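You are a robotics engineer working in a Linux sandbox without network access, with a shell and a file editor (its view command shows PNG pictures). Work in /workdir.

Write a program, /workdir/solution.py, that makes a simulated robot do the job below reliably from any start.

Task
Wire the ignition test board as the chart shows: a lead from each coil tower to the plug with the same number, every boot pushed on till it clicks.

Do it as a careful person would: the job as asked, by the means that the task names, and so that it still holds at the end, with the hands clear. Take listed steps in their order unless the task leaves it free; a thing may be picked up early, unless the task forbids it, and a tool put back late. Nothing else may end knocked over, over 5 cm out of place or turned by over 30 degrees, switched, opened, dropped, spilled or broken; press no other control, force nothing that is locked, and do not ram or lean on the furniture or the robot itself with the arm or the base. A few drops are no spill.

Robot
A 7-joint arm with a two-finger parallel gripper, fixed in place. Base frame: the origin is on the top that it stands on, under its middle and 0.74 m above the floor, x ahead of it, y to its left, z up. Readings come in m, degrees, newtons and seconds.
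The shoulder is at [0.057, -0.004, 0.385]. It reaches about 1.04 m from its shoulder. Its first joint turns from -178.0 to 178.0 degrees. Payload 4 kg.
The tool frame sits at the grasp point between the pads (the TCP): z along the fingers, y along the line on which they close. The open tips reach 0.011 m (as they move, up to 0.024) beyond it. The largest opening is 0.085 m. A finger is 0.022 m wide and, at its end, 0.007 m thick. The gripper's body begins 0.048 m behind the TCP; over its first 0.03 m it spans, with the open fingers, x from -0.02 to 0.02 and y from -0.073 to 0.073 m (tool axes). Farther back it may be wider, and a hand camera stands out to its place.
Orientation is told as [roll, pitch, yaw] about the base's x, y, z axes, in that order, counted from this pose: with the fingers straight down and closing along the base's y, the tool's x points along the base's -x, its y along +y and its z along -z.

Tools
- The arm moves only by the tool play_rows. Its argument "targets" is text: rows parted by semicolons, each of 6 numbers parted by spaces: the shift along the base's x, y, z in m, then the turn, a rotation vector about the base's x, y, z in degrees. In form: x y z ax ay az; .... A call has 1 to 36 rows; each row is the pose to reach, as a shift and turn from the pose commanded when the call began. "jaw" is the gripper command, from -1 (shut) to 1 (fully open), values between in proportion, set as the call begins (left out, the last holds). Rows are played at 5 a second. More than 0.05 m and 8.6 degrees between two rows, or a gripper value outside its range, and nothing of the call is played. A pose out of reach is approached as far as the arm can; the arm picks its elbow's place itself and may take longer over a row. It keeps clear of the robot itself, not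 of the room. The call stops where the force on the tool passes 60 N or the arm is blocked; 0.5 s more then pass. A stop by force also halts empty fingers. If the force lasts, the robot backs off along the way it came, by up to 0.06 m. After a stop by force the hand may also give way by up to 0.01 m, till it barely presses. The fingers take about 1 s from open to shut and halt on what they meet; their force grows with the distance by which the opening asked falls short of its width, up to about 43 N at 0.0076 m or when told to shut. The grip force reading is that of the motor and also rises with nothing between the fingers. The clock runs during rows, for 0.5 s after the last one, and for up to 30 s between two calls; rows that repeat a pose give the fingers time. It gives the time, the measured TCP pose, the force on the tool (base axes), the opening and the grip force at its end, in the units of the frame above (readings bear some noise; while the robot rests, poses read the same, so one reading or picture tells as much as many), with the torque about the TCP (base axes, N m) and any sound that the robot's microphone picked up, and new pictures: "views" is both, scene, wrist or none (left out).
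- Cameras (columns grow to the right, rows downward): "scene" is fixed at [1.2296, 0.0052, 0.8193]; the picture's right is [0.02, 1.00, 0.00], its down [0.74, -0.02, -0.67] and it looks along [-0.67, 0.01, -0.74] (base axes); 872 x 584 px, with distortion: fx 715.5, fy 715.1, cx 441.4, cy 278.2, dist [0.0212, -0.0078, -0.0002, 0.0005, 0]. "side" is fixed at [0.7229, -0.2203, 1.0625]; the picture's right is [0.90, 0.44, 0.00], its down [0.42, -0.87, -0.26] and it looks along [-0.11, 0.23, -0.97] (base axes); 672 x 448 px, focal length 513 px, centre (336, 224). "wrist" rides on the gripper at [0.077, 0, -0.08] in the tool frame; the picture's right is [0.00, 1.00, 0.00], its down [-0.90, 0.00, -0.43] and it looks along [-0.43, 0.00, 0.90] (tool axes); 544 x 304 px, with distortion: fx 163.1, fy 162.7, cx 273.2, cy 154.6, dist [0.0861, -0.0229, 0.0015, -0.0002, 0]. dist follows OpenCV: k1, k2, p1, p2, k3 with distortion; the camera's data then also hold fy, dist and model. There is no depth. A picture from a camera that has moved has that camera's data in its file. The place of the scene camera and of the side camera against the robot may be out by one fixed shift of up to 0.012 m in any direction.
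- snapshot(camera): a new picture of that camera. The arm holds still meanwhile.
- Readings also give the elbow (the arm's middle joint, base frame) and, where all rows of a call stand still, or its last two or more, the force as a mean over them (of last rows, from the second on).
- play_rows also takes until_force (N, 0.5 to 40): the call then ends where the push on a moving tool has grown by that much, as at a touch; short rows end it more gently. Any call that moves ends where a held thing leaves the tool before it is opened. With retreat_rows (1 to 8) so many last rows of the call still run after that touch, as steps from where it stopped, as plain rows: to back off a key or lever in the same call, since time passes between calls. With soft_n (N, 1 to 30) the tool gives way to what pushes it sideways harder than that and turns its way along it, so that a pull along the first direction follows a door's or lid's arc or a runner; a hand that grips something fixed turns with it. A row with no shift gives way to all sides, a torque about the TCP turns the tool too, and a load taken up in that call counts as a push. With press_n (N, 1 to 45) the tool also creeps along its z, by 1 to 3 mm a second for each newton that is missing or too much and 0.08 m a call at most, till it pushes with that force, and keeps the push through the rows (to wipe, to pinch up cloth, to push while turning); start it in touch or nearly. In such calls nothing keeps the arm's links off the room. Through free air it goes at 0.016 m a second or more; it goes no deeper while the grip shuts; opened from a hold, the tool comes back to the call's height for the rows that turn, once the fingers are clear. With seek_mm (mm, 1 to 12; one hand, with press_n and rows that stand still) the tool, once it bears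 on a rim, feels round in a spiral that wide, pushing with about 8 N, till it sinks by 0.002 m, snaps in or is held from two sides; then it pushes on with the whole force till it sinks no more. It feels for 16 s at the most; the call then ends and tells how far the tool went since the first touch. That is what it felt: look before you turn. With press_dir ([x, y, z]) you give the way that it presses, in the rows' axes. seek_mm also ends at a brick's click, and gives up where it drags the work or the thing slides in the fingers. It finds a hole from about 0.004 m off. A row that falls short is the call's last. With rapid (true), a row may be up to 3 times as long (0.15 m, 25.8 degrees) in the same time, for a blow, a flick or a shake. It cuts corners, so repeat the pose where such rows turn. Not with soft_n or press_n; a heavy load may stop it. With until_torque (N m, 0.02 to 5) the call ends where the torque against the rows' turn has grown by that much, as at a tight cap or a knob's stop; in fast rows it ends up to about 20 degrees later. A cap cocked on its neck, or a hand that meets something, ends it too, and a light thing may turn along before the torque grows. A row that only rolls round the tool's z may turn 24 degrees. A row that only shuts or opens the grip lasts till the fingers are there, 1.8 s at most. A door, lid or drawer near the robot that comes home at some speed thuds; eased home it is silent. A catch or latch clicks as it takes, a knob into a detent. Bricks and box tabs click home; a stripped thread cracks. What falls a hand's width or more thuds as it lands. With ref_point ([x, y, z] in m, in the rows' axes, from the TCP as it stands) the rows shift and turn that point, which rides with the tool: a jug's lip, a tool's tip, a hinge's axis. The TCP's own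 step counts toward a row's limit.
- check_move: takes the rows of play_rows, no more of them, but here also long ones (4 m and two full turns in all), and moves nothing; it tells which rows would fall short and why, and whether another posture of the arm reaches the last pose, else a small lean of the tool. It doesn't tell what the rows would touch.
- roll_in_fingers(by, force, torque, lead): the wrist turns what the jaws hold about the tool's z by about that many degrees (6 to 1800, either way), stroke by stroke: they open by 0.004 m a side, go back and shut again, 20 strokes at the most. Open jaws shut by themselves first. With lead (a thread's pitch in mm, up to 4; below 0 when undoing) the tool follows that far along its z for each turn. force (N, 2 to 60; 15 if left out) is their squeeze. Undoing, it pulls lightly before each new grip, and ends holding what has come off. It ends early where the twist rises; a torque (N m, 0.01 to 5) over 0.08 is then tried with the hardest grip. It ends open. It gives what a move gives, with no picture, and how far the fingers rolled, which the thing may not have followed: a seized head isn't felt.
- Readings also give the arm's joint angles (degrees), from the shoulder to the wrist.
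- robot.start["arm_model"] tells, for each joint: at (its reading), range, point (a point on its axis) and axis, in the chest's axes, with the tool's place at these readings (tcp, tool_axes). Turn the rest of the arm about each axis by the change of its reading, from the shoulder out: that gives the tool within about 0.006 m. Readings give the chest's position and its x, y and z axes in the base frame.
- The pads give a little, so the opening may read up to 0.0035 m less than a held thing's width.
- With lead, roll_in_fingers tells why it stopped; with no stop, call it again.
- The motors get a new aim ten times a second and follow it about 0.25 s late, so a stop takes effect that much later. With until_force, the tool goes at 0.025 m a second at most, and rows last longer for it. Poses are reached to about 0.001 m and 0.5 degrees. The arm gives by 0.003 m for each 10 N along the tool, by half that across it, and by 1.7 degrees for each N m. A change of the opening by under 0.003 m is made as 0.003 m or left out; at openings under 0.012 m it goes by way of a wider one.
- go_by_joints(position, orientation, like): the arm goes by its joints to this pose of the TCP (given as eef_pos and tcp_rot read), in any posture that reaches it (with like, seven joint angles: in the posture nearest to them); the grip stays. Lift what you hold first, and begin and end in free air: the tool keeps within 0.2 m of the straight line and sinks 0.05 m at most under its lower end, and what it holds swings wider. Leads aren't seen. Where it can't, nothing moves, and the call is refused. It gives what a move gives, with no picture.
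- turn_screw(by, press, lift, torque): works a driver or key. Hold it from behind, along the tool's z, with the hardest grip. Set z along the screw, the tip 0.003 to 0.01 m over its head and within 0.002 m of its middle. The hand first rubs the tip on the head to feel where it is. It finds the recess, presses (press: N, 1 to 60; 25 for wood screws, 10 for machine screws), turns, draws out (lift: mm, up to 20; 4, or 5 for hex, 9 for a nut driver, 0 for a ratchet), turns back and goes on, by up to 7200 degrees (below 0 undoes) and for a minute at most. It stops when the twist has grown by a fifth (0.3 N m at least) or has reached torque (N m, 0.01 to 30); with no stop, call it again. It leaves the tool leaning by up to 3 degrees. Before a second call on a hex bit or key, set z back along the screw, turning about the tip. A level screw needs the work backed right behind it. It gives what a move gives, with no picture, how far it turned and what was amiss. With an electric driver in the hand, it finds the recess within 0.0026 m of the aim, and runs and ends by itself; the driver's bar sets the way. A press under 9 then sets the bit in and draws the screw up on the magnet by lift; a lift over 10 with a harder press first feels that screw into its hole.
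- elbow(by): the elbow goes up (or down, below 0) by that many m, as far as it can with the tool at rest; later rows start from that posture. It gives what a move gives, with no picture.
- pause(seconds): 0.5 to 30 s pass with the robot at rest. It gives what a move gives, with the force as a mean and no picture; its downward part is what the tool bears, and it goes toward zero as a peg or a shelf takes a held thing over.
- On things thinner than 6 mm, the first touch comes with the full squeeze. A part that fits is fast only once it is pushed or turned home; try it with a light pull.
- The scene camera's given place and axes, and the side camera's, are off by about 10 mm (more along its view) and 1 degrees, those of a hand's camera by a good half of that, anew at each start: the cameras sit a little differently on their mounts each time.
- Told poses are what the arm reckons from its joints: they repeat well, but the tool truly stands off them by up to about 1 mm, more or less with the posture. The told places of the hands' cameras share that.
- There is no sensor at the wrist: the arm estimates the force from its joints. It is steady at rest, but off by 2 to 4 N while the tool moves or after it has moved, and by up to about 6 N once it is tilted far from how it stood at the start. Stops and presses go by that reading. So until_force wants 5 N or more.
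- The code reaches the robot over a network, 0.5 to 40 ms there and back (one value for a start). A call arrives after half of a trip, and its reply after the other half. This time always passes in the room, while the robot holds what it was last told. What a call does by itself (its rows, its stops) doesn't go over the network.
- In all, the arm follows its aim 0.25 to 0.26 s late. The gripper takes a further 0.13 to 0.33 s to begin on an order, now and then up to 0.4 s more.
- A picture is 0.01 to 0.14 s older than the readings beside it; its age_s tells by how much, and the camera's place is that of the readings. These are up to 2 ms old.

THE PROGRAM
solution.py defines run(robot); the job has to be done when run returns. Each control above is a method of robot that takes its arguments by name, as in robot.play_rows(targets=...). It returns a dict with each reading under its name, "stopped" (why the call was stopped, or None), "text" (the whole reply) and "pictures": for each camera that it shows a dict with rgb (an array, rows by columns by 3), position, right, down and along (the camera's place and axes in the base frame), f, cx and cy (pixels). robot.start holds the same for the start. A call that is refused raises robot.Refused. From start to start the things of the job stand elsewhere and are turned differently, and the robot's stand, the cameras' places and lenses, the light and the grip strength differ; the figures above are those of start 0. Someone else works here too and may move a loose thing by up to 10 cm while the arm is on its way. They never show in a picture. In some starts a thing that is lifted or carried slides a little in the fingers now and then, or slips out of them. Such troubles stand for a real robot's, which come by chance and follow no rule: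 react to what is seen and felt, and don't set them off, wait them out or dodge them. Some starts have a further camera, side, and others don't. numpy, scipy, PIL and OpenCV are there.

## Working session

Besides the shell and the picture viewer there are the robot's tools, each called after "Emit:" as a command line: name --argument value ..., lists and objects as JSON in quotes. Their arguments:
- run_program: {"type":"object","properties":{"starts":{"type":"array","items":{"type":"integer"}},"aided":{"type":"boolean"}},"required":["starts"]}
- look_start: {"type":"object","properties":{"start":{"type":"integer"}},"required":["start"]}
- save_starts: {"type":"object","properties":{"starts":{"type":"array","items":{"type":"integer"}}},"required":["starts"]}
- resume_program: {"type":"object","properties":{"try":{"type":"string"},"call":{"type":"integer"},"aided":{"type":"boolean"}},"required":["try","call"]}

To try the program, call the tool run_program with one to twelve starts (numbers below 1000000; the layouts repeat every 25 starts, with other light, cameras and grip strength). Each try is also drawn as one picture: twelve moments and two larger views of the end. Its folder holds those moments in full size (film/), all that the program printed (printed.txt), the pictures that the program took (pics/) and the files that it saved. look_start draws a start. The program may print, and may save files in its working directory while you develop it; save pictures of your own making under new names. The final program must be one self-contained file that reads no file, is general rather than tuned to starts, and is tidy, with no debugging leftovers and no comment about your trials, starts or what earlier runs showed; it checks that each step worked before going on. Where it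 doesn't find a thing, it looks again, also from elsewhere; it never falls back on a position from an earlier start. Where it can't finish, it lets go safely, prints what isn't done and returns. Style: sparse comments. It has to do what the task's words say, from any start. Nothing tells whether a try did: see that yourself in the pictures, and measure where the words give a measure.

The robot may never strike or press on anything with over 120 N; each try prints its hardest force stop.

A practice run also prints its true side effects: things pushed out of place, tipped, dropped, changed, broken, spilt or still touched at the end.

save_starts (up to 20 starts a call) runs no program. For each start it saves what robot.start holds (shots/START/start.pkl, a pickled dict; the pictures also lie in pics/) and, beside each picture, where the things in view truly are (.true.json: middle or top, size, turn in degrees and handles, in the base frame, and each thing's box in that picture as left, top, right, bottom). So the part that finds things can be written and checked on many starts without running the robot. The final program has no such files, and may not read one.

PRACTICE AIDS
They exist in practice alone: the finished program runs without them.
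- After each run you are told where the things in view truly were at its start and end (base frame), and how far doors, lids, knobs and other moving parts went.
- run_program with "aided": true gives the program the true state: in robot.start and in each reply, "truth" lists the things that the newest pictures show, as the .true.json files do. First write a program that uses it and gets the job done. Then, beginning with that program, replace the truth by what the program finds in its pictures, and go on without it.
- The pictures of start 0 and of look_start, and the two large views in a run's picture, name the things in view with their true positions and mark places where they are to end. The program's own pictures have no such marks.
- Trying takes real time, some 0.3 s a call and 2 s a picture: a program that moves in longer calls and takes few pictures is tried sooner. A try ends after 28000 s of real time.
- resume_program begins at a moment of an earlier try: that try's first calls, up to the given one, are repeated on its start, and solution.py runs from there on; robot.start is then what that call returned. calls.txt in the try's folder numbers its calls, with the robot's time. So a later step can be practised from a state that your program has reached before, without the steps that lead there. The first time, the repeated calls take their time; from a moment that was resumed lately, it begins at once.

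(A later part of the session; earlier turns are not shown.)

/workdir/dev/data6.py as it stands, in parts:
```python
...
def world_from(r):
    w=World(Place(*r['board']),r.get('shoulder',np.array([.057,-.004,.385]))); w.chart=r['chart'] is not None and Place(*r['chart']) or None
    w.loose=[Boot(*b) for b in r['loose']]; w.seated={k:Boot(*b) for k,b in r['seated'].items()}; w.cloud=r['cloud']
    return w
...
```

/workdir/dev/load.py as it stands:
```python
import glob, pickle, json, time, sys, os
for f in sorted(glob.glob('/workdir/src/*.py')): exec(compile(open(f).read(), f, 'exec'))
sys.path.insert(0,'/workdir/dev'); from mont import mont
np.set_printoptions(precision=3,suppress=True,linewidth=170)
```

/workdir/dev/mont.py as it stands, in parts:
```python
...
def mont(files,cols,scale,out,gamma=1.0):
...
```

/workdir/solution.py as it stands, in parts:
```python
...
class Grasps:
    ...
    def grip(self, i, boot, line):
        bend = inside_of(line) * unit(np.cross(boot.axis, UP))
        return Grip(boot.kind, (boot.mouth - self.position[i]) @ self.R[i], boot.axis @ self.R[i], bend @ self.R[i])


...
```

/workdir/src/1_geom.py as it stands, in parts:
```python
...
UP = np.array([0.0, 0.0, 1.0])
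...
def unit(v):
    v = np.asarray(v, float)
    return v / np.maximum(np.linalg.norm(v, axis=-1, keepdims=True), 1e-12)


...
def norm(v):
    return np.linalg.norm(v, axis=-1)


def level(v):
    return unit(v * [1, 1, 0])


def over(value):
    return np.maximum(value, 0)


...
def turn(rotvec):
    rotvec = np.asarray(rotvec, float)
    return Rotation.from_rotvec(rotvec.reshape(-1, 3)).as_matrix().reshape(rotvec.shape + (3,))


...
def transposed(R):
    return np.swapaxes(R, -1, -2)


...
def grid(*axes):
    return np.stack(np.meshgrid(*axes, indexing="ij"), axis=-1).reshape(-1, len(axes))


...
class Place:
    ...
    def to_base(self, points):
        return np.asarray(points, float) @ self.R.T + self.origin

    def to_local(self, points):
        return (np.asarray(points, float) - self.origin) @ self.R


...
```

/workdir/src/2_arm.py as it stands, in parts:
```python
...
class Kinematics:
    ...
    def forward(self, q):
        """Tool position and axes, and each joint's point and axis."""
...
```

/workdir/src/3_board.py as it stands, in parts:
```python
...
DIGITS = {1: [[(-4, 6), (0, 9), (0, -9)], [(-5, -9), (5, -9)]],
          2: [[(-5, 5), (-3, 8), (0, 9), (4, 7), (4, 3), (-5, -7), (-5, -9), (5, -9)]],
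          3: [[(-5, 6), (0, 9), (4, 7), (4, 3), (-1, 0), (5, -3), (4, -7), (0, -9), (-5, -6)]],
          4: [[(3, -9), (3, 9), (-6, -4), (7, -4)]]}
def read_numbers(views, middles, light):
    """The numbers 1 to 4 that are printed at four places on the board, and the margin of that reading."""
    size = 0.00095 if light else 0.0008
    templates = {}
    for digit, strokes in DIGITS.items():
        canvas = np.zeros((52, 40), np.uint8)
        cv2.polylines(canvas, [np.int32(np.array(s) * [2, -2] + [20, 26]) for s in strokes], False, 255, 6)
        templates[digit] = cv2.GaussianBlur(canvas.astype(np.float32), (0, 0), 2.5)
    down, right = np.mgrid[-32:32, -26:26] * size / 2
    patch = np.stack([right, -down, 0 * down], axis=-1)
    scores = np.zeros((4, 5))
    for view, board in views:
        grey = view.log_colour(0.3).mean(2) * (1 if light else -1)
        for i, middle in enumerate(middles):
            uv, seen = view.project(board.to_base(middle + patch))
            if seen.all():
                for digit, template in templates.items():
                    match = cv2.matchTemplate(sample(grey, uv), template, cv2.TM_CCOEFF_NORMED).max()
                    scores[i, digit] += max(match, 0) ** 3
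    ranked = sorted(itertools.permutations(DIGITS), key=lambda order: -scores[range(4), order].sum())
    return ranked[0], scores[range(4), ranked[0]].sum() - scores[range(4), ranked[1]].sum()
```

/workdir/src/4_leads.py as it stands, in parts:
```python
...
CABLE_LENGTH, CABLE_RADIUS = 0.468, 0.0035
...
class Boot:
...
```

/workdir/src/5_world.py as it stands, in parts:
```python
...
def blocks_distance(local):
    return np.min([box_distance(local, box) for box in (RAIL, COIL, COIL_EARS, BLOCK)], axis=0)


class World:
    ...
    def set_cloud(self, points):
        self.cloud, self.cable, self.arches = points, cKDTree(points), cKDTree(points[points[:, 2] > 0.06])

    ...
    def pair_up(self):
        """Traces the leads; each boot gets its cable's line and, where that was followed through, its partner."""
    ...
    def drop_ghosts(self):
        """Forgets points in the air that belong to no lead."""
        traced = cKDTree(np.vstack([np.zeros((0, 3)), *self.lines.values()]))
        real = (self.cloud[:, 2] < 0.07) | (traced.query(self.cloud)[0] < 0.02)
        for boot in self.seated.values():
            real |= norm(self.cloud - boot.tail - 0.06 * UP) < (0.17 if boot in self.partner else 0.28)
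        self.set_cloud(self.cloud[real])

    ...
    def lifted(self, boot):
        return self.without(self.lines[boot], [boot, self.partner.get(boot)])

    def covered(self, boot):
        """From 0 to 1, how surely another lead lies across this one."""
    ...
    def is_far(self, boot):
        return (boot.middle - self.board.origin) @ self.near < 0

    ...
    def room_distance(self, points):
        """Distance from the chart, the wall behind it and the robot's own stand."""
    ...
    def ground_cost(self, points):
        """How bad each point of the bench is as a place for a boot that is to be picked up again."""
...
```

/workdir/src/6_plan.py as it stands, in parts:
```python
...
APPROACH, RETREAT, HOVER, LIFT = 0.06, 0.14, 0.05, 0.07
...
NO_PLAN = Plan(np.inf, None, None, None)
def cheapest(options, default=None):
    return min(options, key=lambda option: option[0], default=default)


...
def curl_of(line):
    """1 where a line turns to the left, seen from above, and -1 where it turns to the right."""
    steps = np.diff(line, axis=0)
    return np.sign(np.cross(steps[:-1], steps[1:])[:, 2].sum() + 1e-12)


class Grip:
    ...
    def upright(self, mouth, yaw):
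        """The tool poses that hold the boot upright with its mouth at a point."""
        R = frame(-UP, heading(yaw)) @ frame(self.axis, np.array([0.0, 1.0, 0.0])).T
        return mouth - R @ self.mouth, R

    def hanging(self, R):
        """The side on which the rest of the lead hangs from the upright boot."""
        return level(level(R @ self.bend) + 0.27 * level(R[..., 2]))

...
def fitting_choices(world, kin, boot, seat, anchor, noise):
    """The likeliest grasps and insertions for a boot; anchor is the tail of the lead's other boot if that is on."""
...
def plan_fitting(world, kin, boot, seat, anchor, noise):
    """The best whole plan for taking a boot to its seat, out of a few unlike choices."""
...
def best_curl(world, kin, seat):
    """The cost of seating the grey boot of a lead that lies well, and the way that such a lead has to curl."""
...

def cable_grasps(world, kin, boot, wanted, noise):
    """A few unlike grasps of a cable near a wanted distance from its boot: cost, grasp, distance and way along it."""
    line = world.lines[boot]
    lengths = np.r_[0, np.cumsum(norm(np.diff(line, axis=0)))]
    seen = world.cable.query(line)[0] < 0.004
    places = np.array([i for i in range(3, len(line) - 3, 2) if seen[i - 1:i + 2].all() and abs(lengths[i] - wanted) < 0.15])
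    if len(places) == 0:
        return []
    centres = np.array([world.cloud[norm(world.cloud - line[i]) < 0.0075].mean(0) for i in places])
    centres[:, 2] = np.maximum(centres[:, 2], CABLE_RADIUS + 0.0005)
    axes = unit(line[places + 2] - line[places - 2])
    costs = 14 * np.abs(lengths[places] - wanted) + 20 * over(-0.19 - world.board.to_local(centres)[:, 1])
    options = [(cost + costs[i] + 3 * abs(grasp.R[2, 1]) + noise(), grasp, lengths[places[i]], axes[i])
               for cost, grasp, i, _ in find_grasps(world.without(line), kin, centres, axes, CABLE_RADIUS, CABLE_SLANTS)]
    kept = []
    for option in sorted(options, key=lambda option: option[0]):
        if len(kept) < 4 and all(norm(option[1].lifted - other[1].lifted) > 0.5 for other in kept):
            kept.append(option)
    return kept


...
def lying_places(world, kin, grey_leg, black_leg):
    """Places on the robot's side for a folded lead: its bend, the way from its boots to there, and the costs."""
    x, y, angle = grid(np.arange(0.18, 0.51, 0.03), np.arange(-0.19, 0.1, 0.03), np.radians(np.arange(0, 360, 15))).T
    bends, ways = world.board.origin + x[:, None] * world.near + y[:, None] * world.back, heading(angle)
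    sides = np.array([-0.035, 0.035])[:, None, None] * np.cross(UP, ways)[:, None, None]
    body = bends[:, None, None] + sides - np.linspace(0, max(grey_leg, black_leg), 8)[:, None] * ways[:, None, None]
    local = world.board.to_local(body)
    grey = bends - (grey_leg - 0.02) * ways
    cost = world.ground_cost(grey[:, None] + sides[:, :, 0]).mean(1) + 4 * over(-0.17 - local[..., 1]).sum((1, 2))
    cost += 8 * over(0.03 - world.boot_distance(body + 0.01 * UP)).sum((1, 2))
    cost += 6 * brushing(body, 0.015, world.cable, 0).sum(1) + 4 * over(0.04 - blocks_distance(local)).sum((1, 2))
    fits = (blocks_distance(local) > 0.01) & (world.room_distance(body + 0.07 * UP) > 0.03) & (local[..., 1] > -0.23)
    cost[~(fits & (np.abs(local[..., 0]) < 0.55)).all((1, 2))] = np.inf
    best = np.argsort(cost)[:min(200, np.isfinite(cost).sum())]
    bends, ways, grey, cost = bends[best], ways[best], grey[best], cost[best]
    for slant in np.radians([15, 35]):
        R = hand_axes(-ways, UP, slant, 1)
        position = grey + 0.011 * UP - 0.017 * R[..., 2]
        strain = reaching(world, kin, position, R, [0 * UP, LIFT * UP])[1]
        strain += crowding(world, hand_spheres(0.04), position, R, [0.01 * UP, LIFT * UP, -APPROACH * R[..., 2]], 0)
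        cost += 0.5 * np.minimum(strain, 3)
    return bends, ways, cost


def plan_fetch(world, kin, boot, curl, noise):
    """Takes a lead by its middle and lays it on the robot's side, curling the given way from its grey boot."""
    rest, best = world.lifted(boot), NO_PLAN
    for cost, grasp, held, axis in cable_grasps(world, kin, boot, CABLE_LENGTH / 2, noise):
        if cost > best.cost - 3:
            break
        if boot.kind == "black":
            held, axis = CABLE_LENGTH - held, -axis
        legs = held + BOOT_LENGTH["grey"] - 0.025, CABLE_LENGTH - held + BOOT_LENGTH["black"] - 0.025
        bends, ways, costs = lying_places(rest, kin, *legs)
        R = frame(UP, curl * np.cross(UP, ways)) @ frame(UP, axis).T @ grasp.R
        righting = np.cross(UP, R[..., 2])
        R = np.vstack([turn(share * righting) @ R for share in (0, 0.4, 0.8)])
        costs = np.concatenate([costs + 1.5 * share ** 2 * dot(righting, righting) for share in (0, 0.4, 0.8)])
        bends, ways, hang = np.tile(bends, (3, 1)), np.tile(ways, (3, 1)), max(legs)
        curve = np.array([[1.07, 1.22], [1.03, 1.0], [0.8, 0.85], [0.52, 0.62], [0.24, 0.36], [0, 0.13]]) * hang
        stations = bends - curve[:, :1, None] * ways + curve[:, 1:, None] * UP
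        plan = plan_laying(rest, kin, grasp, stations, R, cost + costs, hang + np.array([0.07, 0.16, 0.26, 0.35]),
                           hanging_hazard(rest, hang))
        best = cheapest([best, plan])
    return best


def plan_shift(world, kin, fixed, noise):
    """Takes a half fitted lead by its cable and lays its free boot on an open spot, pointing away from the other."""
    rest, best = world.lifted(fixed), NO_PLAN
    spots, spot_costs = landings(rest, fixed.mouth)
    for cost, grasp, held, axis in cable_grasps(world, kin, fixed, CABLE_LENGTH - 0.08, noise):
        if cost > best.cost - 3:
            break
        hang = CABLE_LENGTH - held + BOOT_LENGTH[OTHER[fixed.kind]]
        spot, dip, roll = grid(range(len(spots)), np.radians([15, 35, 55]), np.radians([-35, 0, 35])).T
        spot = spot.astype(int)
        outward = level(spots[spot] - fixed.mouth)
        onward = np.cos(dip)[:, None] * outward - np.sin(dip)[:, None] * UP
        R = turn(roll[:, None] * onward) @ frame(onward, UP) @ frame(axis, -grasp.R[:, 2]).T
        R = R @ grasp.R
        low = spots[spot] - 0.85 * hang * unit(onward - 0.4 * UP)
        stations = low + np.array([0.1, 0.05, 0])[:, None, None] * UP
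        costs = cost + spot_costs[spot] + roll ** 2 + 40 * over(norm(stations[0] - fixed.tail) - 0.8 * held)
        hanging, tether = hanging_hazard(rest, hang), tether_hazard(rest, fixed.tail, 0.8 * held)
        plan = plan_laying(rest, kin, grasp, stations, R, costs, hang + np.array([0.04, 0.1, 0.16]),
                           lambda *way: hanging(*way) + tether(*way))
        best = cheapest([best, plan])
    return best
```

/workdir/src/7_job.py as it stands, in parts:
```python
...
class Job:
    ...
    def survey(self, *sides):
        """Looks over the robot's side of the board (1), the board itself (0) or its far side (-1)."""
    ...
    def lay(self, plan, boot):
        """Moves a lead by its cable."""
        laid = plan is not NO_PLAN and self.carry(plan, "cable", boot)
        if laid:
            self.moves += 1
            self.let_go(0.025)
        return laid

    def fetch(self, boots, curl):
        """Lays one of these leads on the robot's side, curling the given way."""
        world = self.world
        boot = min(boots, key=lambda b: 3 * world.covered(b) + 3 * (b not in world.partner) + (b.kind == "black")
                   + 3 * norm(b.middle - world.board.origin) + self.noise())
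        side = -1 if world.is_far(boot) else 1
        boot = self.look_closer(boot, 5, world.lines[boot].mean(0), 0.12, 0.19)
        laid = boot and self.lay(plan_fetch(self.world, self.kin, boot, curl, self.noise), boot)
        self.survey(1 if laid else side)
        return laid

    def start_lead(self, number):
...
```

```bash
cd /workdir && sed -i "s/w.cloud=r\['cloud'\]/w.set_cloud(r['cloud'])/" dev/data6.py && cat > dev/dry.py <<'E'
exec(open('/workdir/dev/data6.py').read())
def ulead(w,bend,way,curl,gleg,bleg):
    T=curl*np.cross(UP,way); r=.035; gl=gleg-.048+.025-.055; bl=bleg-.075+.025-.055; c=bend-r*way
    a=np.linspace(0,np.pi,30)[:,None]
    pts=np.vstack([c-r*T-np.arange(gl,0,-.003)[:,None]*way,c-r*T*np.cos(a)+r*way*np.sin(a),c+r*T-np.arange(0,bl,.003)[:,None]*way])*[1,1,0]+.004*UP
    w.loose+= [Boot('grey',pts[0]-.048*way+.007*UP,-way),Boot('black',pts[-1]-.075*way+.005*UP,-way)]
    w.set_cloud(np.vstack([w.cloud,pts])); w.pair_up()
def bez(a,da,b,db):
    best=None
    for L in np.arange(.05,.5,.005):
        t=np.linspace(0,1,150)[:,None]; p=(1-t)**3*a+3*t*(1-t)**2*(a+L*da)+3*t*t*(1-t)*(b+L*db)+t**3*b
        if norm(np.diff(p,axis=0)).sum()>CABLE_LENGTH: return p
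def dry(run,order=None,verbose=True):
    L=pickle.load(open(f'/workdir/runs/{run}/look02.pkl','rb')); w=world_from(L['after']); w.pair_up(); w.drop_ghosts(); seats=L['seats']
    kin=Kinematics(pickle.load(open(f'/workdir/runs/{run}/start.pkl','rb'))); noise=lambda:0
    cm=lambda p:np.round(w.board.to_local(p)*100).astype(int); ang=lambda v:int(np.degrees(np.arctan2(*(v@w.board.R)[1::-1])))
    order=order or sorted(DIGITS,key=lambda n:seats['black',n]@w.near); print('==',run,cm(w.shoulder),order,len(w.loose)); total=0
    for n in order:
        seat=seats['grey',n]
        for attempt in range(3):
            t=time.time(); ideal,curl=best_curl(w,kin,seat); near=[b for b in w.loose if not w.is_far(b)]
            opts=[(c.cost+3*w.covered(b),b) for b in near if b.kind=='grey' for c in fitting_choices(w,kin,b,seat,None,noise)[:1]]
            cost,boot=cheapest(opts,(np.inf,None)); line=f' {n} ideal {ideal:.1f}/{curl} rough {[round(float(o[0]),1) for o in opts]}'
            if cost<ideal+5+3*(len(near)>2)+3*attempt: break
            pool=near or w.loose
            if not pool: print('none left'); return
            b=min(pool,key=lambda b:3*w.covered(b)+3*(b not in w.partner)+(b.kind=='black')+3*norm(b.middle-w.board.origin))
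            p=plan_fetch(w,kin,b,curl,noise)
            if p is NO_PLAN: print(line,'NO FETCH',cm(b.middle)); return
            P,R=kin.forward(p.way)[:2]; way=level(P[-1]-P[-5]); hang=norm((P[-1]-P[-5])[:2])/1.03
            print(line,f'fetch {p.cost:.1f} from',cm(p.grasp.position),'z',(p.grasp.R[:,2]@w.board.R).round(1),'mid',cm(P[24]),'to',cm(P[-1]),ang(way),(R[-1][:,2]@w.board.R).round(1),f'{time.time()-t:.0f}s')
            w=w.lifted(b); ulead(w,P[-1],way,curl,.257,.284)
        p=plan_fitting(w,kin,boot,seat,None,noise)
        if p is NO_PLAN: print(line,'NO PLAN'); return
        c=p.choice; R=c.grip.upright(seat,c.yaw)[1]; out=level(c.spot-seat)
        line+=f' plan {p.cost:.1f} ({c.cost:.1f}) h {ang(-R[:,2])} dip {np.degrees(np.arcsin(-R[2,2])):.0f} s {ang(c.grip.hanging(R))} spot {ang(out)} {cm(c.spot)[:2]} {time.time()-t:.0f}s'; total+=p.cost
        w=w.lifted(boot); g=w.seated['grey',n]=Boot('grey',seat,-UP); ax=unit(out-.7*UP); b=Boot('black',c.spot-.03*out+.008*UP,ax); w.loose.append(b); base=w.cloud
        w.set_cloud(np.vstack([base,bez(g.tail,UP,b.tail,-ax)])); w.pair_up(); t=time.time()
        p=plan_fitting(w,kin,b,seats['black',n],g.tail,noise)
        if p is NO_PLAN: print(line,'NO SECOND'); return
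        c=p.choice; R=c.grip.upright(seat,c.yaw)[1]; P=kin.forward(p.way)[0]; total+=p.cost
        print(line,f'| 2nd {p.cost:.1f} ({c.cost:.1f}) h {ang(-R[:,2])} dip {np.degrees(np.arcsin(-R[2,2])):.0f} mid {cm(P[24])} {time.time()-t:.0f}s')
        if 'S' in sys.argv: s=plan_shift(w,kin,g,noise); print('    shift',s.cost,s.grasp and cm(s.grasp.position),s.grasp and cm(kin.forward(s.way[-1])[0]))
        w.loose.remove(b); k=w.seated['black',n]=Boot('black',seats['black',n],-UP); w.set_cloud(np.vstack([base,bez(g.tail,UP,k.tail,UP)])); w.pair_up()
    print(' total',round(total,1))
if __name__=='__main__':
    for a in sys.argv[1:]:
        if a!='S': r,*o=a.split(':'); dry(r,[int(c) for c in o[0]] if o else None)
E
export OMP_NUM_THREADS=1; (python3 dev/dry.py S 010_start0 > /tmp/a.txt 2>&1 &  python3 dev/dry.py S 010_start2 > /tmp/b.txt 2>&1; wait; cat /tmp/a.txt /tmp/b.txt)
```

```text
== 010_start0 [-41  20  38] [4, 3, 2, 1] 7
 4 ideal 0.0/1 rough [0.8, 0.8] plan 1.3 (0.8) h 44 dip 45 s 149 spot 154 [-21   8] 1s | 2nd 0.4 (0.2) h -135 dip 52 mid [ -2 -12  17] 1s
    shift inf None None
 3 ideal 0.4/-1 rough [1.4] plan 1.9 (1.4) h 32 dip 45 s 137 spot 154 [-21  11] 1s | 2nd 0.4 (0.2) h -135 dip 45 mid [-7 -8 19] 1s
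    shift inf None None
 2 ideal 0.1/1 rough [] fetch 4.9 from [ 35 -24   3] z [ 0.4 -0.3 -0.8] mid [10 -9 45] to [-45  -4   4] 164 [ 0.1  0.5 -0.8] 1s
 2 ideal 0.1/1 rough [3.0] plan 3.8 (3.0) h -99 dip 52 s 167 spot 174 [-29   0] 1s | 2nd 0.4 (0.2) h -135 dip 25 mid [-13  -7  17] 1s
    shift 0.8153433252786407 [  3 -12  20] [-20  -7  10]
 1 ideal 0.2/-1 rough [] fetch 3.9 from [ 17 -19   3] z [ 0.  -0.3 -1. ] mid [ -1 -18  39] to [-51 -16   4] -165 [ 0.  -0.1 -1. ] 1s
 1 ideal 0.2/-1 rough [0.9] plan 1.5 (0.9) h 32 dip 52 s 137 spot 164 [-20   9] 1s | 2nd 0.6 (0.3) h -135 dip 25 mid [-13   6  22] 1s
    shift inf None None
 total 10.3
== 010_start2 [41 15 38] [1, 2, 3, 4] 8
 1 ideal 0.4/1 rough [0.7] plan 1.3 (0.7) h -140 dip 52 s -35 spot -34 [ 24 -12] 1s | 2nd 0.5 (0.3) h -32 dip 25 mid [  5 -11  17] 1s
    shift inf None None
 2 ideal 0.1/1 rough [] fetch 4.0 from [ 34 -11   3] z [ 0.6  0.  -0.8] mid [31 -9 34] to [21  8  4] 105 [ 0.6  0.2 -0.8] 1s
 2 ideal 0.1/1 rough [13.2] fetch 3.3 from [19  6  3] z [ 0.4  0.4 -0.8] mid [31  1 34] to [ 18 -19   4] -149 [-0.3  0.5 -0.8] 1s
 2 ideal 0.1/1 rough [0.8] plan 1.3 (0.8) h 147 dip 52 s 41 spot 35 [18 12] 1s | 2nd 0.6 (0.3) h -44 dip 45 mid [  4 -11  17] 1s
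    shift 1.3973065143712342 [-11 -11  17] [18 -8 10]
 3 ideal 0.1/1 rough [] fetch 5.0 from [-16 -21   3] z [ 0.1 -0.3 -1. ] mid [ 1  2 48] to [ 30 -19   5] -74 [ 0.3  0.1 -1. ] 1s
 3 ideal 0.1/1 rough [0.7] plan 1.1 (0.7) h 135 dip 52 s 30 spot 25 [19 13] 1s | 2nd 0.5 (0.3) h -56 dip 45 mid [  8 -11  17] 1s
    shift inf None None
 4 ideal 0.7/-1 rough [] NO FETCH [-33 -11   1]
```

```bash
cd /workdir && cat > /tmp/t.py <<'E'
import sys; sys.argv=['x']
exec(open('/workdir/dev/dry.py').read().split("if __name__")[0])
run='010_start2'
L=pickle.load(open(f'/workdir/runs/{run}/look02.pkl','rb')); w=world_from(L['after']); w.pair_up(); w.drop_ghosts(); seats=L['seats']
kin=Kinematics(pickle.load(open(f'/workdir/runs/{run}/start.pkl','rb'))); noise=lambda:0
cm=lambda p:np.round(w.board.to_local(p)*100).astype(int)
for b in w.loose: print(b.kind,cm(b.middle),round(b.quality,2),b in w.partner,len(w.lines[b]),curl_of(w.lines[b]),norm((b.middle-w.shoulder)[:2]).round(2))
for b in w.loose:
    if w.is_far(b) and b.kind=='grey':
        G=cable_grasps(w,kin,b,.234,noise); print(cm(b.middle),[(round(g[0],1),cm(g[1].position),round(g[2],2)) for g in G])
        l=w.lines[b]; print(norm((l-w.shoulder)[::4,:2]).round(2), w.cable.query(l)[0][::4].round(3), cm(l[::4])[:,2])
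mont([top(w.cloud,w.board,w.loose,list(w.lines.values()))],1,1,'view/a.png')
E
python3 /tmp/t.py
```

```text
black [-39  -9   1] 1.07 False 37 -1.0 0.83
black [-26 -10   1] 1.04 True 59 1.0 0.71
grey [-20  -9   1] 0.76 True 59 -1.0 0.65
grey [-33 -11   1] 0.76 False 37 1.0 0.78
black [20 -2  1] 1.08 True 59 1.0 0.27
black [25 10  1] 1.06 True 59 1.0 0.17
grey [31 11  1] 0.87 True 59 -1.0 0.11
grey [26 -4  1] 0.82 True 59 -1.0 0.24
[-20  -9   1] [(np.float64(2.8), array([-14, -25,   3]), np.float64(0.14)), (np.float64(2.8), array([-14, -25,   3]), np.float64(0.14)), (np.float64(2.8), array([-16, -19,   3]), np.float64(0.09)), (np.float64(2.8), array([-16, -19,   3]), np.float64(0.09))]
[0.65 0.66 0.66 0.67 0.68 0.68 0.7  0.73 0.75 0.76 0.75 0.73 0.73 0.72 0.71] [0.002 0.001 0.001 0.001 0.002 0.001 0.001 0.002 0.001 0.002 0.001 0.001 0.001 0.001 0.001] [1 1 0 0 0 1 0 0 0 1 0 0 0 1 1]
[-33 -11   1] [(np.float64(4.8), array([-32, -23,   3]), np.float64(0.12)), (np.float64(4.9), array([-32, -24,   3]), np.float64(0.12))]
[0.79 0.8  0.82 0.83 0.84 0.86 0.87 0.88 0.9  0.91] [0.005 0.001 0.    0.001 0.001 0.001 0.013 0.044 0.076 0.108] [1 1 1 0 0 0 1 1 1 2]
```

View /workdir/view/a.png

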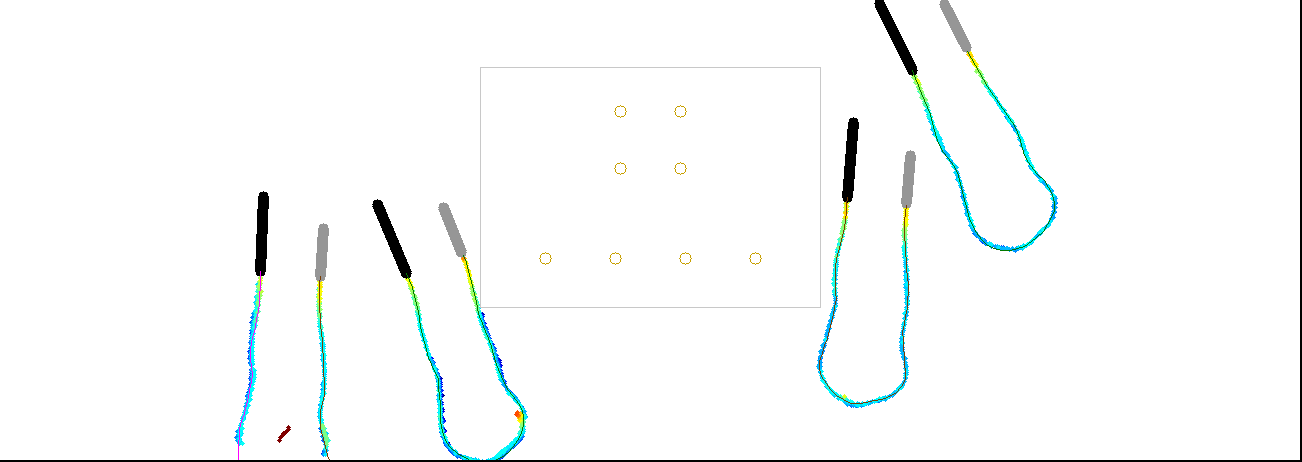

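```bash
cd /workdir && python3 - <<'E'
s=open('src/6_plan.py').read()
s=s.replace('''def cable_grasps(world, kin, boot, wanted, noise):
    """A few unlike grasps of a cable near a wanted distance from its boot: cost, grasp, distance and way along it."""''','''def cable_grasps(world, kin, boot, wanted, leeway, noise):
    """A few unlike grasps of a cable near a wanted distance from its boot: cost, grasp, distance and way along it."""''')
s=s.replace('''    places = np.array([i for i in range(3, len(line) - 3, 2) if seen[i - 1:i + 2].all() and abs(lengths[i] - wanted) < 0.15])
''','''    places = np.array([i for i in range(3, len(line) - 3, 1 + int(leeway / 0.08))
                       if seen[i - 1:i + 2].all() and abs(lengths[i] - wanted) < leeway])
''')
s=s.replace('''    centres[:, 2] = np.maximum(centres[:, 2], CABLE_RADIUS + 0.0005)
    axes = unit(line[places + 2] - line[places - 2])
    costs = 14 * np.abs(lengths[places] - wanted) + 20 * over(-0.19 - world.board.to_local(centres)[:, 1])
''','''    costs = 1.5 * np.abs(lengths[places] - wanted) / leeway + 400 * over(-centres[:, 2])
    costs += 6 * over(-0.2 - world.board.to_local(centres)[:, 1])
    centres[:, 2] = np.maximum(centres[:, 2], CABLE_RADIUS + 0.0005)
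    axes = unit(line[places + 2] - line[places - 2])
''')
s=s.replace("cable_grasps(world, kin, boot, CABLE_LENGTH / 2, noise)","cable_grasps(world, kin, boot, CABLE_LENGTH / 2, 0.06, noise)")
s=s.replace("cable_grasps(world, kin, fixed, CABLE_LENGTH - 0.08, noise)","cable_grasps(world, kin, fixed, CABLE_LENGTH - 0.08, 0.12, noise)")
s=s.replace('''def plan_shift(''','''def plan_drag(world, kin, boot, noise):
    """Draws a lead that can't be taken by its middle over the bench, to where it lies in easy reach."""
    rest, best = world.lifted(boot), NO_PLAN
    line = world.lines[boot]
    outline = np.vstack([boot.mouth, line[::3]]) * [1, 1, 0]
    shifts = grid(np.arange(-0.24, 0.25, 0.04), np.arange(-0.24, 0.25, 0.04), [0])
    for cost, grasp, _, _ in cable_grasps(world, kin, boot, 0.15, 0.3, noise):
        shift, angle = grid(range(len(shifts)), np.radians([-30, 0, 30])).T
        low, turns = grasp.position + shifts[shift.astype(int)], turn(angle[:, None] * UP)
        body = low[:, None] + (outline - grasp.position) @ transposed(turns)
        costs = cost + np.minimum(rest.ground_cost(body), 8).mean(1) + angle ** 2 + 3 * norm(low - grasp.position)
        costs += 40 * over(0.06 - norm(low - grasp.position))
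        fits = (blocks_distance(rest.board.to_local(body)) > 0.015) & (rest.room_distance(body + 0.03 * UP) > 0.02)
        costs[~fits.all(1) | ((low - rest.board.origin) @ rest.near * ((boot.middle - rest.board.origin) @ rest.near) < 0)] = np.inf
        stations = low + np.array([LIFT, 0.01])[:, None, None] * UP
        best = cheapest([best, plan_laying(rest, kin, grasp, stations, turns @ grasp.R, costs, (0,), None)])
    return best


def plan_shift(''')
open('src/6_plan.py','w').write(s)
s=open('src/7_job.py').read()
s=s.replace('''        laid = boot and self.lay(plan_fetch(self.world, self.kin, boot, curl, self.noise), boot)
        self.survey(1 if laid else side)
        return laid
''','''        laid = False
        if boot:
            plan = plan_fetch(self.world, self.kin, boot, curl, self.noise)
            whole = plan.cost < 12 + 4 * self.moves + 2 * self.setbacks
            laid = self.lay(plan if whole else plan_drag(self.world, self.kin, boot, self.noise), boot)
            side = 1 if laid and whole else side
        self.survey(side)
        return laid
''')
open('src/7_job.py','w').write(s)
s=open('dev/dry.py').read()
s=s.replace("""if p is NO_PLAN: print(line,'NO FETCH',cm(b.middle)); return
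""","""if p is NO_PLAN:
                p=plan_drag(w,kin,b,noise); print(line,'NO FETCH',cm(b.middle),'drag',p.cost,p.grasp and (cm(p.grasp.position),cm(kin.forward(p.way[-1])[0])))
                w=w.lifted(b); w.loose=[x for x in w.loose if norm(x.middle-b.middle)>.1]; ulead(w,w.board.to_base([0,-.2,0])-.27*w.near,-w.back,-1,.257,.284); continue
""").replace("range(3)","range(4)")
open('dev/dry.py','w').write(s)
E
cat > /tmp/t.py <<'E'
import sys; sys.argv=['x']
exec(open('/workdir/dev/dry.py').read().split("if __name__")[0])
_pl=plan_laying
def plan_laying(world,kin,grasp,stations,R,costs,heights,hazard):
    r=_pl(world,kin,grasp,stations,R,costs,heights,hazard); print('   lay',np.isfinite(costs).sum(),costs.min(initial=99),r.cost); return r
_cg=cable_grasps
def cable_grasps(w,kin,b,*a):
    r=_cg(w,kin,b,*a); print('   cg',len(r),len(w.lines[b]),b in w.partner); return r
_fc=fitting_choices
def fitting_choices(w,kin,b,seat,anchor,noise):
    r=_fc(w,kin,b,seat,anchor,noise)
    if r and r[0].cost>8: print('  HIGH',r[0].cost,w.board.to_local(b.middle),b in w.partner,len(w.lines[b]),np.degrees(r[0].grasp.lifted).round(),w.covered(b))
    return r
sys.argv=['S']; dry('010_start2')
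E
python3 /tmp/t.py
```

```text
== 010_start2 [41 15 38] [1, 2, 3, 4] 8
 1 ideal 0.4/1 rough [0.7] plan 1.3 (0.7) h -140 dip 52 s -35 spot -34 [ 24 -12] 1s | 2nd 0.5 (0.3) h -32 dip 25 mid [  5 -11  17] 1s
   cg 0 36 False
    shift inf None None
   cg 4 59 True
   lay 600 2.122445670920073 4.0121912113119835
   lay 600 2.163378222652057 3.991772298004527
 2 ideal 0.1/1 rough [] fetch 4.0 from [ 35 -11   3] z [ 0.6  0.2 -0.8] mid [31 -9 35] to [21  8  4] 105 [ 0.6  0.2 -0.8] 1s
  HIGH 13.18197850965927 [ 0.306 -0.141  0.011] True 59 [ -12.   45.  -11.  141. -105.   21.  -12.] 0
   cg 4 59 True
   lay 600 1.9547217036111055 3.1851772041203312
 2 ideal 0.1/1 rough [13.2] fetch 3.2 from [19  7  3] z [ 0.4  0.3 -0.8] mid [29 -4 35] to [ 18 -19   4] -149 [-0.3  0.5 -0.8] 1s
 2 ideal 0.1/1 rough [0.8] plan 1.3 (0.8) h 147 dip 52 s 41 spot 35 [18 12] 1s | 2nd 0.6 (0.3) h -44 dip 45 mid [  4 -11  17] 1s
   cg 4 59 False
   lay 360 0.49481407902799884 1.391306514371234
    shift 1.391306514371234 [-11 -11  17] [18 -8 10]
   cg 4 59 True
   lay 402 2.6329552374208616 4.609276399772306
 3 ideal 0.1/1 rough [] fetch 4.6 from [-13 -29   3] z [-0.2 -0.4 -0.9] mid [ 7 -8 48] to [ 18 -19   4] -104 [ 0.3 -0.1 -1. ] 1s
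 3 ideal 0.1/1 rough [0.7] plan 1.1 (0.7) h 135 dip 45 s 30 spot 25 [19 13] 1s | 2nd 0.5 (0.3) h -56 dip 45 mid [  8 -11  17] 1s
   cg 0 36 False
    shift inf None None
   cg 0 37 False
   cg 4 37 False
   lay 414 4.761400372922264 5.202088030497736
   lay 416 4.933728483038105 5.453492824047933
   lay 416 4.934491776145405 5.454292808265553
   lay 421 5.821507252968747 7.291893676575328
 4 ideal 0.7/-1 rough [] NO FETCH [-33 -11   1] drag 5.202088030497736 (array([-33, -15,   3]), array([-19,   5,   4]))
   cg 4 59 True
   lay 600 1.8369693432366572 3.855150018763977
   lay 600 1.9156418779209208 3.8588166970884137
   lay 600 1.9514969838075293 3.7377005290219625
   lay 600 2.0028138794276744 3.878852075969151
 4 ideal 0.7/-1 rough [] fetch 3.7 from [-26 -20   3] z [-0.5  0.  -0.8] mid [  9 -12  54] to [ 18 -19   4] -149 [-0.3  0.5 -0.8] 2s
 4 ideal 0.7/-1 rough [1.2] plan 2.8 (1.8) h -56 dip 52 s 48 spot 45 [19 13] 1s | 2nd 0.6 (0.5) h -56 dip 52 mid [13 -2 17] 1s
   cg 0 38 False
    shift inf None None
 total 8.7
```

```bash
cd /workdir && python3 - <<'E'
s=open('src/6_plan.py').read()
s=s.replace("for slant in np.radians([15, 35]):","for slant in np.radians([35, 48]):").replace("cost += 0.5 * np.minimum(strain, 3)","cost += 0.6 * np.minimum(strain, 4)")
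open('src/6_plan.py','w').write(s)
s=open('dev/dry.py').read()
s=s.replace("""        t=np.linspace(0,1,150)[:,None]; p=(1-t)**3*a+3*t*(1-t)**2*(a+L*da)+3*t*t*(1-t)*(b+L*db)+t**3*b
""","""        t=np.linspace(0,1,200)[:,None]; p=(1-t)**3*a+3*t*(1-t)**2*(a+L*unit(da-.12*e))+3*t*t*(1-t)*(b+L*unit(db+.6*(db[2]<.9)*UP+.12*e))+t**3*b
""").replace("    best=None\n","    e=level(b-a)\n")
open('dev/dry.py','w').write(s)
E
export OMP_NUM_THREADS=1; (python3 dev/dry.py 010_start0 010_start3 010_start5 009_start17 009_start4 009_start8 > /tmp/a.txt 2>&1 &  python3 dev/dry.py 010_start1 010_start2 010_start6 010_start7 010_start12 > /tmp/b.txt 2>&1; wait; cat /tmp/a.txt /tmp/b.txt | sed -E 's/ [0-9]+s( |$)/ /g; s/  +/ /g; s/\[ /[/g; s/ideal/id/; s/rough/r/; s/array//g' | cut -c1-150)
```

```text
== 010_start0 [-41 20 38] [4, 3, 2, 1] 7
 4 id 0.0/1 r [0.8, 0.8] plan 1.3 (0.8) h 44 dip 45 s 149 spot 154 [-21 8] | 2nd 0.4 (0.2) h -135 dip 45 mid [-4 -10 19] 
 3 id 0.4/-1 r [1.4] plan 1.9 (1.4) h 32 dip 45 s 137 spot 154 [-21 11] | 2nd 0.4 (0.2) h -135 dip 45 mid [-7 -8 19] 
 2 id 0.1/1 r [] fetch 3.9 from [36 -25 3] z [0.8 -0. -0.6] mid [10 1 44] to [-24 -19 4] -105 [-0.5 0.1 -0.8] 
 2 id 0.3/1 r [0.8] plan 1.3 (0.8) h -99 dip 45 s 155 spot 174 [-29 0] | 2nd 0.3 (0.2) h -135 dip 25 mid [-13 -7 17] 
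 1 id 0.2/-1 r [] fetch 3.2 from [20 -24 2] z [0.7 0.3 -0.6] mid [-10 -10 47] to [-18 -19 4] -45 [0.6 0.6 -0.6] 
 1 id 0.2/-1 r [1.0] plan 1.5 (1.0) h 32 dip 52 s 137 spot 164 [-20 9] | 2nd 0.6 (0.3) h -135 dip 25 mid [-11 6 22] 
 total 7.8
== 010_start3 [-36 15 38] [4, 3, 2, 1] 8
 4 id 0.7/1 r [1.6, 1.5] plan 2.0 (1.5) h 56 dip 45 s 162 spot 174 [-21 -1] | 2nd 0.6 (0.4) h -135 dip 35 mid [-4 -11 19] 
 3 id 1.4/-1 r [1.7] plan 2.1 (1.7) h 44 dip 52 s 160 spot -155 [-25 -7] | 2nd 0.5 (0.3) h -111 dip 35 mid [-8 -9 17] 
 2 id 0.4/1 r [] fetch 4.0 from [36 -20 3] z [0.4 -0.1 -0.9] mid [7 -14 36] to [-51 -16 4] -165 [-0. 0.1 -1. ] 
 2 id 0.6/1 r [1.3] plan 1.9 (1.3) h -87 dip 52 s 167 spot -165 [-28 -10] | 2nd 0.4 (0.2) h -111 dip 35 mid [-13 -11 17] 
 1 id 0.7/-1 r [] fetch 5.0 from [23 -29 3] z [0.2 0.1 -1. ] mid [-14 -9 49] to [-18 -16 4] -15 [0.1 0.2 -1. ] 
 1 id 0.7/-1 r [1.4] plan 3.1 (1.4) h 44 dip 52 s 150 spot -165 [-22 -4] | 2nd 0.5 (0.3) h -123 dip 15 mid [-26 -8 17] 
 total 11.0
== 010_start5 [-35 18 38] [4, 3, 2, 1] 8
 4 id 0.0/1 r [0.9, 0.8] plan 1.2 (0.8) h 47 dip 45 s 153 spot 179 [-23 -3] | 2nd 0.5 (0.3) h -132 dip 35 mid [-3 -8 17] 
 3 id 1.2/1 r [2.8] plan 3.3 (2.8) h 23 dip 45 s 129 spot 179 [-23 3] | 2nd 0.4 (0.2) h -120 dip 45 mid [-6 -5 17] 
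 2 id 0.3/1 r [] NO FETCH [29 1 1] drag 2.6318495545889613 (([29, -6, 3]), ([17, 2, 4]))
 2 id 0.3/1 r [] fetch 4.5 from [23 -17 3] z [0.3 -0.4 -0.8] mid [-12 -14 36] to [-18 -19 4] -15 [-0. -0.1 -1. ] 
 2 id 0.3/1 r [0.8] plan 1.4 (0.8) h -96 dip 52 s 158 spot -170 [-27 -7] | 2nd 0.3 (0.2) h -120 dip 25 mid [-12 -10 17] 
 1 id 0.8/-1 r [] NO FETCH [23 -8 1] drag 3.1320596541954875 (([19, -22, 3]), ([19, -2, 4]))
 1 id 0.8/-1 r [] fetch 5.0 from [23 -17 3] z [0.3 -0.4 -0.8] mid [-12 -13 36] to [-18 -16 4] -15 [0. 0.1 -1. ] 
 1 id 0.8/-1 r [1.5] plan 2.8 (1.5) h 35 dip 52 s 141 spot 179 [-21 3] | 2nd 0.6 (0.3) h -132 dip 25 mid [-13 4 17] 
 total 10.4
== 009_start17 [-41 20 38] [4, 3, 2, 1] 8
 4 id 0.1/-1 r [0.6, 0.8] plan 1.0 (0.6) h 56 dip 45 s 161 spot 164 [-22 4] | 2nd 0.4 (0.3) h -135 dip 45 mid [-3 -6 17] 
 3 id 0.2/-1 r [0.9] plan 1.3 (0.9) h 56 dip 52 s 161 spot -175 [-27 1] | 2nd 0.4 (0.3) h -123 dip 52 mid [-8 -6 17] 
 2 id 0.1/1 r [] fetch 2.2 from [20 -17 3] z [0.2 -0.1 -1. ] mid [-14 -13 36] to [-18 -16 4] -15 [-0. -0. -1.] 
 2 id 0.1/1 r [0.6] plan 1.1 (0.6) h -99 dip 52 s 155 spot 174 [-27 -1] | 2nd 0.4 (0.2) h -135 dip 25 mid [-12 -7 17] 
 1 id 0.0/-1 r [] fetch 2.9 from [35 -17 3] z [0.6 -0. -0.8] mid [-5 -10 36] to [-18 -19 4] -30 [0.3 0.5 -0.8] 
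 1 id 0.0/-1 r [0.7] plan 1.3 (0.7) h 56 dip 52 s 161 spot 164 [-20 9] | 2nd 0.6 (0.3) h -135 dip 25 mid [-11 6 22] 
 total 6.4
== 009_start4 [-41 20 38] [4, 3, 2, 1] 8
 4 id 0.0/1 r [0.7, 0.6] plan 1.1 (0.6) h 56 dip 45 s 162 spot 164 [-22 4] | 2nd 0.4 (0.3) h -135 dip 45 mid [-3 -6 17] 
 3 id 0.2/-1 r [0.9] plan 1.4 (0.9) h 56 dip 52 s 162 spot -175 [-27 1] | 2nd 0.4 (0.3) h -123 dip 52 mid [-8 -6 17] 
 2 id 0.1/1 r [] fetch 2.3 from [27 -6 3] z [0.4 -0.2 -0.9] mid [-11 -10 36] to [-18 -13 4] 0 [-0. -0.1 -1. ] 
 2 id 0.1/1 r [0.7] plan 1.2 (0.7) h -99 dip 52 s 155 spot 174 [-27 -1] | 2nd 0.4 (0.2) h -135 dip 25 mid [-12 -8 17] 
 1 id 0.1/-1 r [] fetch 2.8 from [31 -22 3] z [0.7 0.1 -0.7] mid [-9 -15 34] to [-21 -16 4] -15 [0.2 0.7 -0.7] 
 1 id 0.1/-1 r [0.8] plan 1.3 (0.8) h 56 dip 52 s 162 spot 174 [-21 5] | 2nd 0.6 (0.3) h -135 dip 25 mid [-13 -5 17] 
 total 6.7
== 009_start8 [36 15 38] [1, 2, 3, 4] 8
 1 id 0.1/-1 r [0.7, 1.3] plan 1.4 (0.7) h -141 dip 45 s -36 spot -35 [24 -12] | 2nd 0.5 (0.3) h -45 dip 25 mid [5 -11 17] 
 2 id 0.4/1 r [1.5] plan 2.3 (1.5) h -69 dip 52 s 46 spot 44 [15 15] | 2nd 0.7 (0.5) h -45 dip 45 mid [6 -7 19] 
 3 id 0.6/1 r [] fetch 3.7 from [-22 -22 3] z [-0.3 -0.1 -1. ] mid [-3 -15 36] to [45 -16 4] -15 [0. 0.2 -1. ] 
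 3 id 0.6/1 r [2.4] plan 2.8 (2.4) h 146 dip 52 s 30 spot 34 [15 15] | 2nd 0.8 (0.5) h -45 dip 45 mid [7 -10 17] 
 4 id 1.1/-1 r [] fetch 3.3 from [-36 -18 3] z [-0.6 0.1 -0.8] mid [6 -14 35] to [18 -19 4] -165 [-0.2 0.6 -0.8] 
 4 id 1.1/-1 r [1.7] plan 3.1 (1.9) h -57 dip 52 s 47 spot 54 [16 15] | 2nd 2.1 (0.6) h -93 dip 45 mid [5 -3 32] 
 total 13.8
== 010_start1 [36 15 38] [1, 2, 3, 4] 8
 1 id 0.2/-1 r [0.7, 2.1] plan 1.1 (0.7) h -141 dip 52 s -36 spot -35 [24 -12] | 2nd 0.5 (0.3) h -45 dip 25 mid [5 -11 17] 
 2 id 0.5/1 r [1.1] plan 2.1 (1.1) h -93 dip 45 s 11 spot -15 [26 -11] | 2nd 0.4 (0.2) h -57 dip 25 mid [8 -11 17] 
 3 id 1.0/1 r [] fetch 5.1 from [-38 -23 3] z [-0.7 -0.1 -0.7] mid [-17 -7 58] to [48 -13 4] -15 [0.1 0.2 -1. ] 
 3 id 1.0/1 r [2.3] plan 2.9 (2.3) h 134 dip 52 s 29 spot 14 [20 9] | 2nd 0.7 (0.5) h -57 dip 45 mid [9 -12 17] 
 4 id 2.1/-1 r [] fetch 4.8 from [-36 -22 3] z [-0.4 -0.4 -0.8] mid [8 -17 38] to [18 -13 4] 179 [0. 0.2 -1. ] 
 4 id 2.1/-1 r [2.7] plan 3.9 (2.7) h -33 dip 52 s 71 spot 44 [17 11] | 2nd 0.8 (0.6) h -45 dip 45 mid [12 -3 17] 
 total 12.3
== 010_start2 [41 15 38] [1, 2, 3, 4] 8
 1 id 0.4/1 r [0.7] plan 1.3 (0.7) h -140 dip 52 s -35 spot -34 [24 -12] | 2nd 0.5 (0.3) h -44 dip 25 mid [5 -11 17] 
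 2 id 0.1/1 r [] fetch 3.6 from [35 -12 3] z [0.7 0.3 -0.6] mid [38 -10 36] to [18 -16 4] -164 [-0.2 0.7 -0.6] 
 2 id 0.1/1 r [0.8] plan 1.3 (0.8) h 147 dip 52 s 41 spot 35 [18 12] | 2nd 0.6 (0.4) h -44 dip 45 mid [5 -3 17] 
 3 id 0.1/1 r [] fetch 4.5 from [-13 -29 3] z [-0.2 -0.4 -0.9] mid [7 -8 48] to [18 -19 4] -104 [0.3 -0.1 -1. ] 
 3 id 0.1/1 r [0.7] plan 1.1 (0.7) h 135 dip 45 s 30 spot 25 [19 13] | 2nd 0.6 (0.3) h -56 dip 45 mid [8 -11 17] 
 4 id 0.6/-1 r [] NO FETCH [-33 -11 1] drag 5.202088030497736 (([-33, -15, 3]), ([-19, 5, 4]))
 4 id 0.6/-1 r [] fetch 3.3 from [-25 -21 2] z [-0.8 0.2 -0.6] mid [10 -15 34] to [18 -16 4] -164 [-0.2 0.8 -0.6] 
 4 id 0.6/-1 r [1.2] plan 2.5 (1.5) h -56 dip 52 s 48 spot 45 [19 13] | 2nd 0.6 (0.5) h -44 dip 45 mid [13 -3 17] 
 total 8.4
== 010_start6 [46 15 38] [1, 2, 3, 4] 8
 1 id 0.4/-1 r [0.7, 1.2] plan 1.1 (0.7) h -116 dip 52 s -11 spot -14 [28 -4] | 2nd 0.5 (0.3) h -56 dip 25 mid [6 -8 17] 
 2 id 0.3/1 r [1.2] plan 1.8 (1.2) h -80 dip 52 s 24 spot 5 [27 0] | 2nd 0.4 (0.2) h -56 dip 45 mid [8 -7 17] 
 3 id 1.2/1 r [] fetch 4.7 from [-24 -28 3] z [-0.6 0. -0.8] mid [-5 -12 55] to [45 -13 4] 0 [-0. 0.6 -0.8] 
 3 id 1.2/1 r [3.1] plan 5.0 (3.1) h 147 dip 52 s 42 spot -4 [27 0] | 2nd 0.4 (0.3) h -56 dip 35 mid [13 -12 19] 
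 4 id 1.2/-1 r [] fetch 3.2 from [-28 -10 3] z [-0.4 -0. -0.9] mid [8 -7 45] to [18 -19 4] -149 [-0.1 0.2 -1. ] 
 4 id 1.2/-1 r [1.8] plan 2.6 (1.8) h -56 dip 52 s 48 spot 15 [26 3] | 2nd 0.3 (0.2) h -56 dip 25 mid [16 -6 17] 
 total 12.2
== 010_start7 [46 15 38] [1, 2, 3, 4] 8
 1 id 0.3/-1 r [0.7, 1.0] plan 1.3 (0.7) h -129 dip 52 s -24 spot -25 [27 -8] | 2nd 0.5 (0.3) h -57 dip 25 mid [5 -10 17] 
 2 id 0.4/1 r [1.2] plan 1.8 (1.2) h -69 dip 52 s 35 spot 34 [18 12] | 2nd 0.6 (0.4) h -45 dip 45 mid [5 -3 17] 
 3 id 0.0/1 r [] fetch 3.4 from [-22 -17 3] z [-0.4 -0. -0.9] mid [-3 5 45] to [18 -19 4] -105 [0.3 -0.1 -1. ] 
 3 id 0.7/1 r [0.6] plan 0.9 (0.6) h 122 dip 45 s 17 spot 14 [22 9] | 2nd 0.6 (0.4) h -45 dip 35 mid [10 -12 17] 
 4 id 0.8/-1 r [] fetch 2.7 from [-31 -10 3] z [-0.5 -0.1 -0.9] mid [7 -7 45] to [18 -19 4] -150 [-0.2 0.3 -0.9] 
 4 id 0.8/-1 r [1.5] plan 2.4 (1.5) h -45 dip 52 s 59 spot 34 [23 11] | 2nd 0.4 (0.3) h -57 dip 45 mid [15 -3 17] 
 total 8.4
== 010_start12 [46 15 38] [1, 2, 3, 4] 8
 1 id 0.3/-1 r [0.7, 1.1] plan 1.1 (0.7) h -117 dip 52 s -12 spot -15 [28 -4] | 2nd 0.5 (0.3) h -57 dip 45 mid [6 -8 17] 
 2 id 0.3/1 r [1.2] plan 1.8 (1.2) h -81 dip 45 s 23 spot 4 [27 0] | 2nd 0.4 (0.3) h -57 dip 45 mid [9 -7 17] 
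 3 id 0.2/1 r [] fetch 2.0 from [-30 -15 3] z [-0.4 -0. -0.9] mid [11 -14 38] to [18 -13 4] 179 [0. 0.4 -0.9] 
 3 id 0.2/1 r [1.0] plan 1.5 (1.0) h 122 dip 52 s 17 spot 14 [20 9] | 2nd 0.6 (0.4) h -45 dip 35 mid [9 -12 17] 
 4 id 1.2/-1 r [] fetch 2.7 from [-31 -16 3] z [-0.6 0.1 -0.8] mid [8 -9 37] to [18 -19 4] -150 [-0.3 0.6 -0.8] 
 4 id 1.2/-1 r [1.9] plan 2.6 (1.9) h -57 dip 52 s 47 spot 14 [26 3] | 2nd 0.4 (0.2) h -57 dip 25 mid [16 -6 17] 
 total 8.8
```

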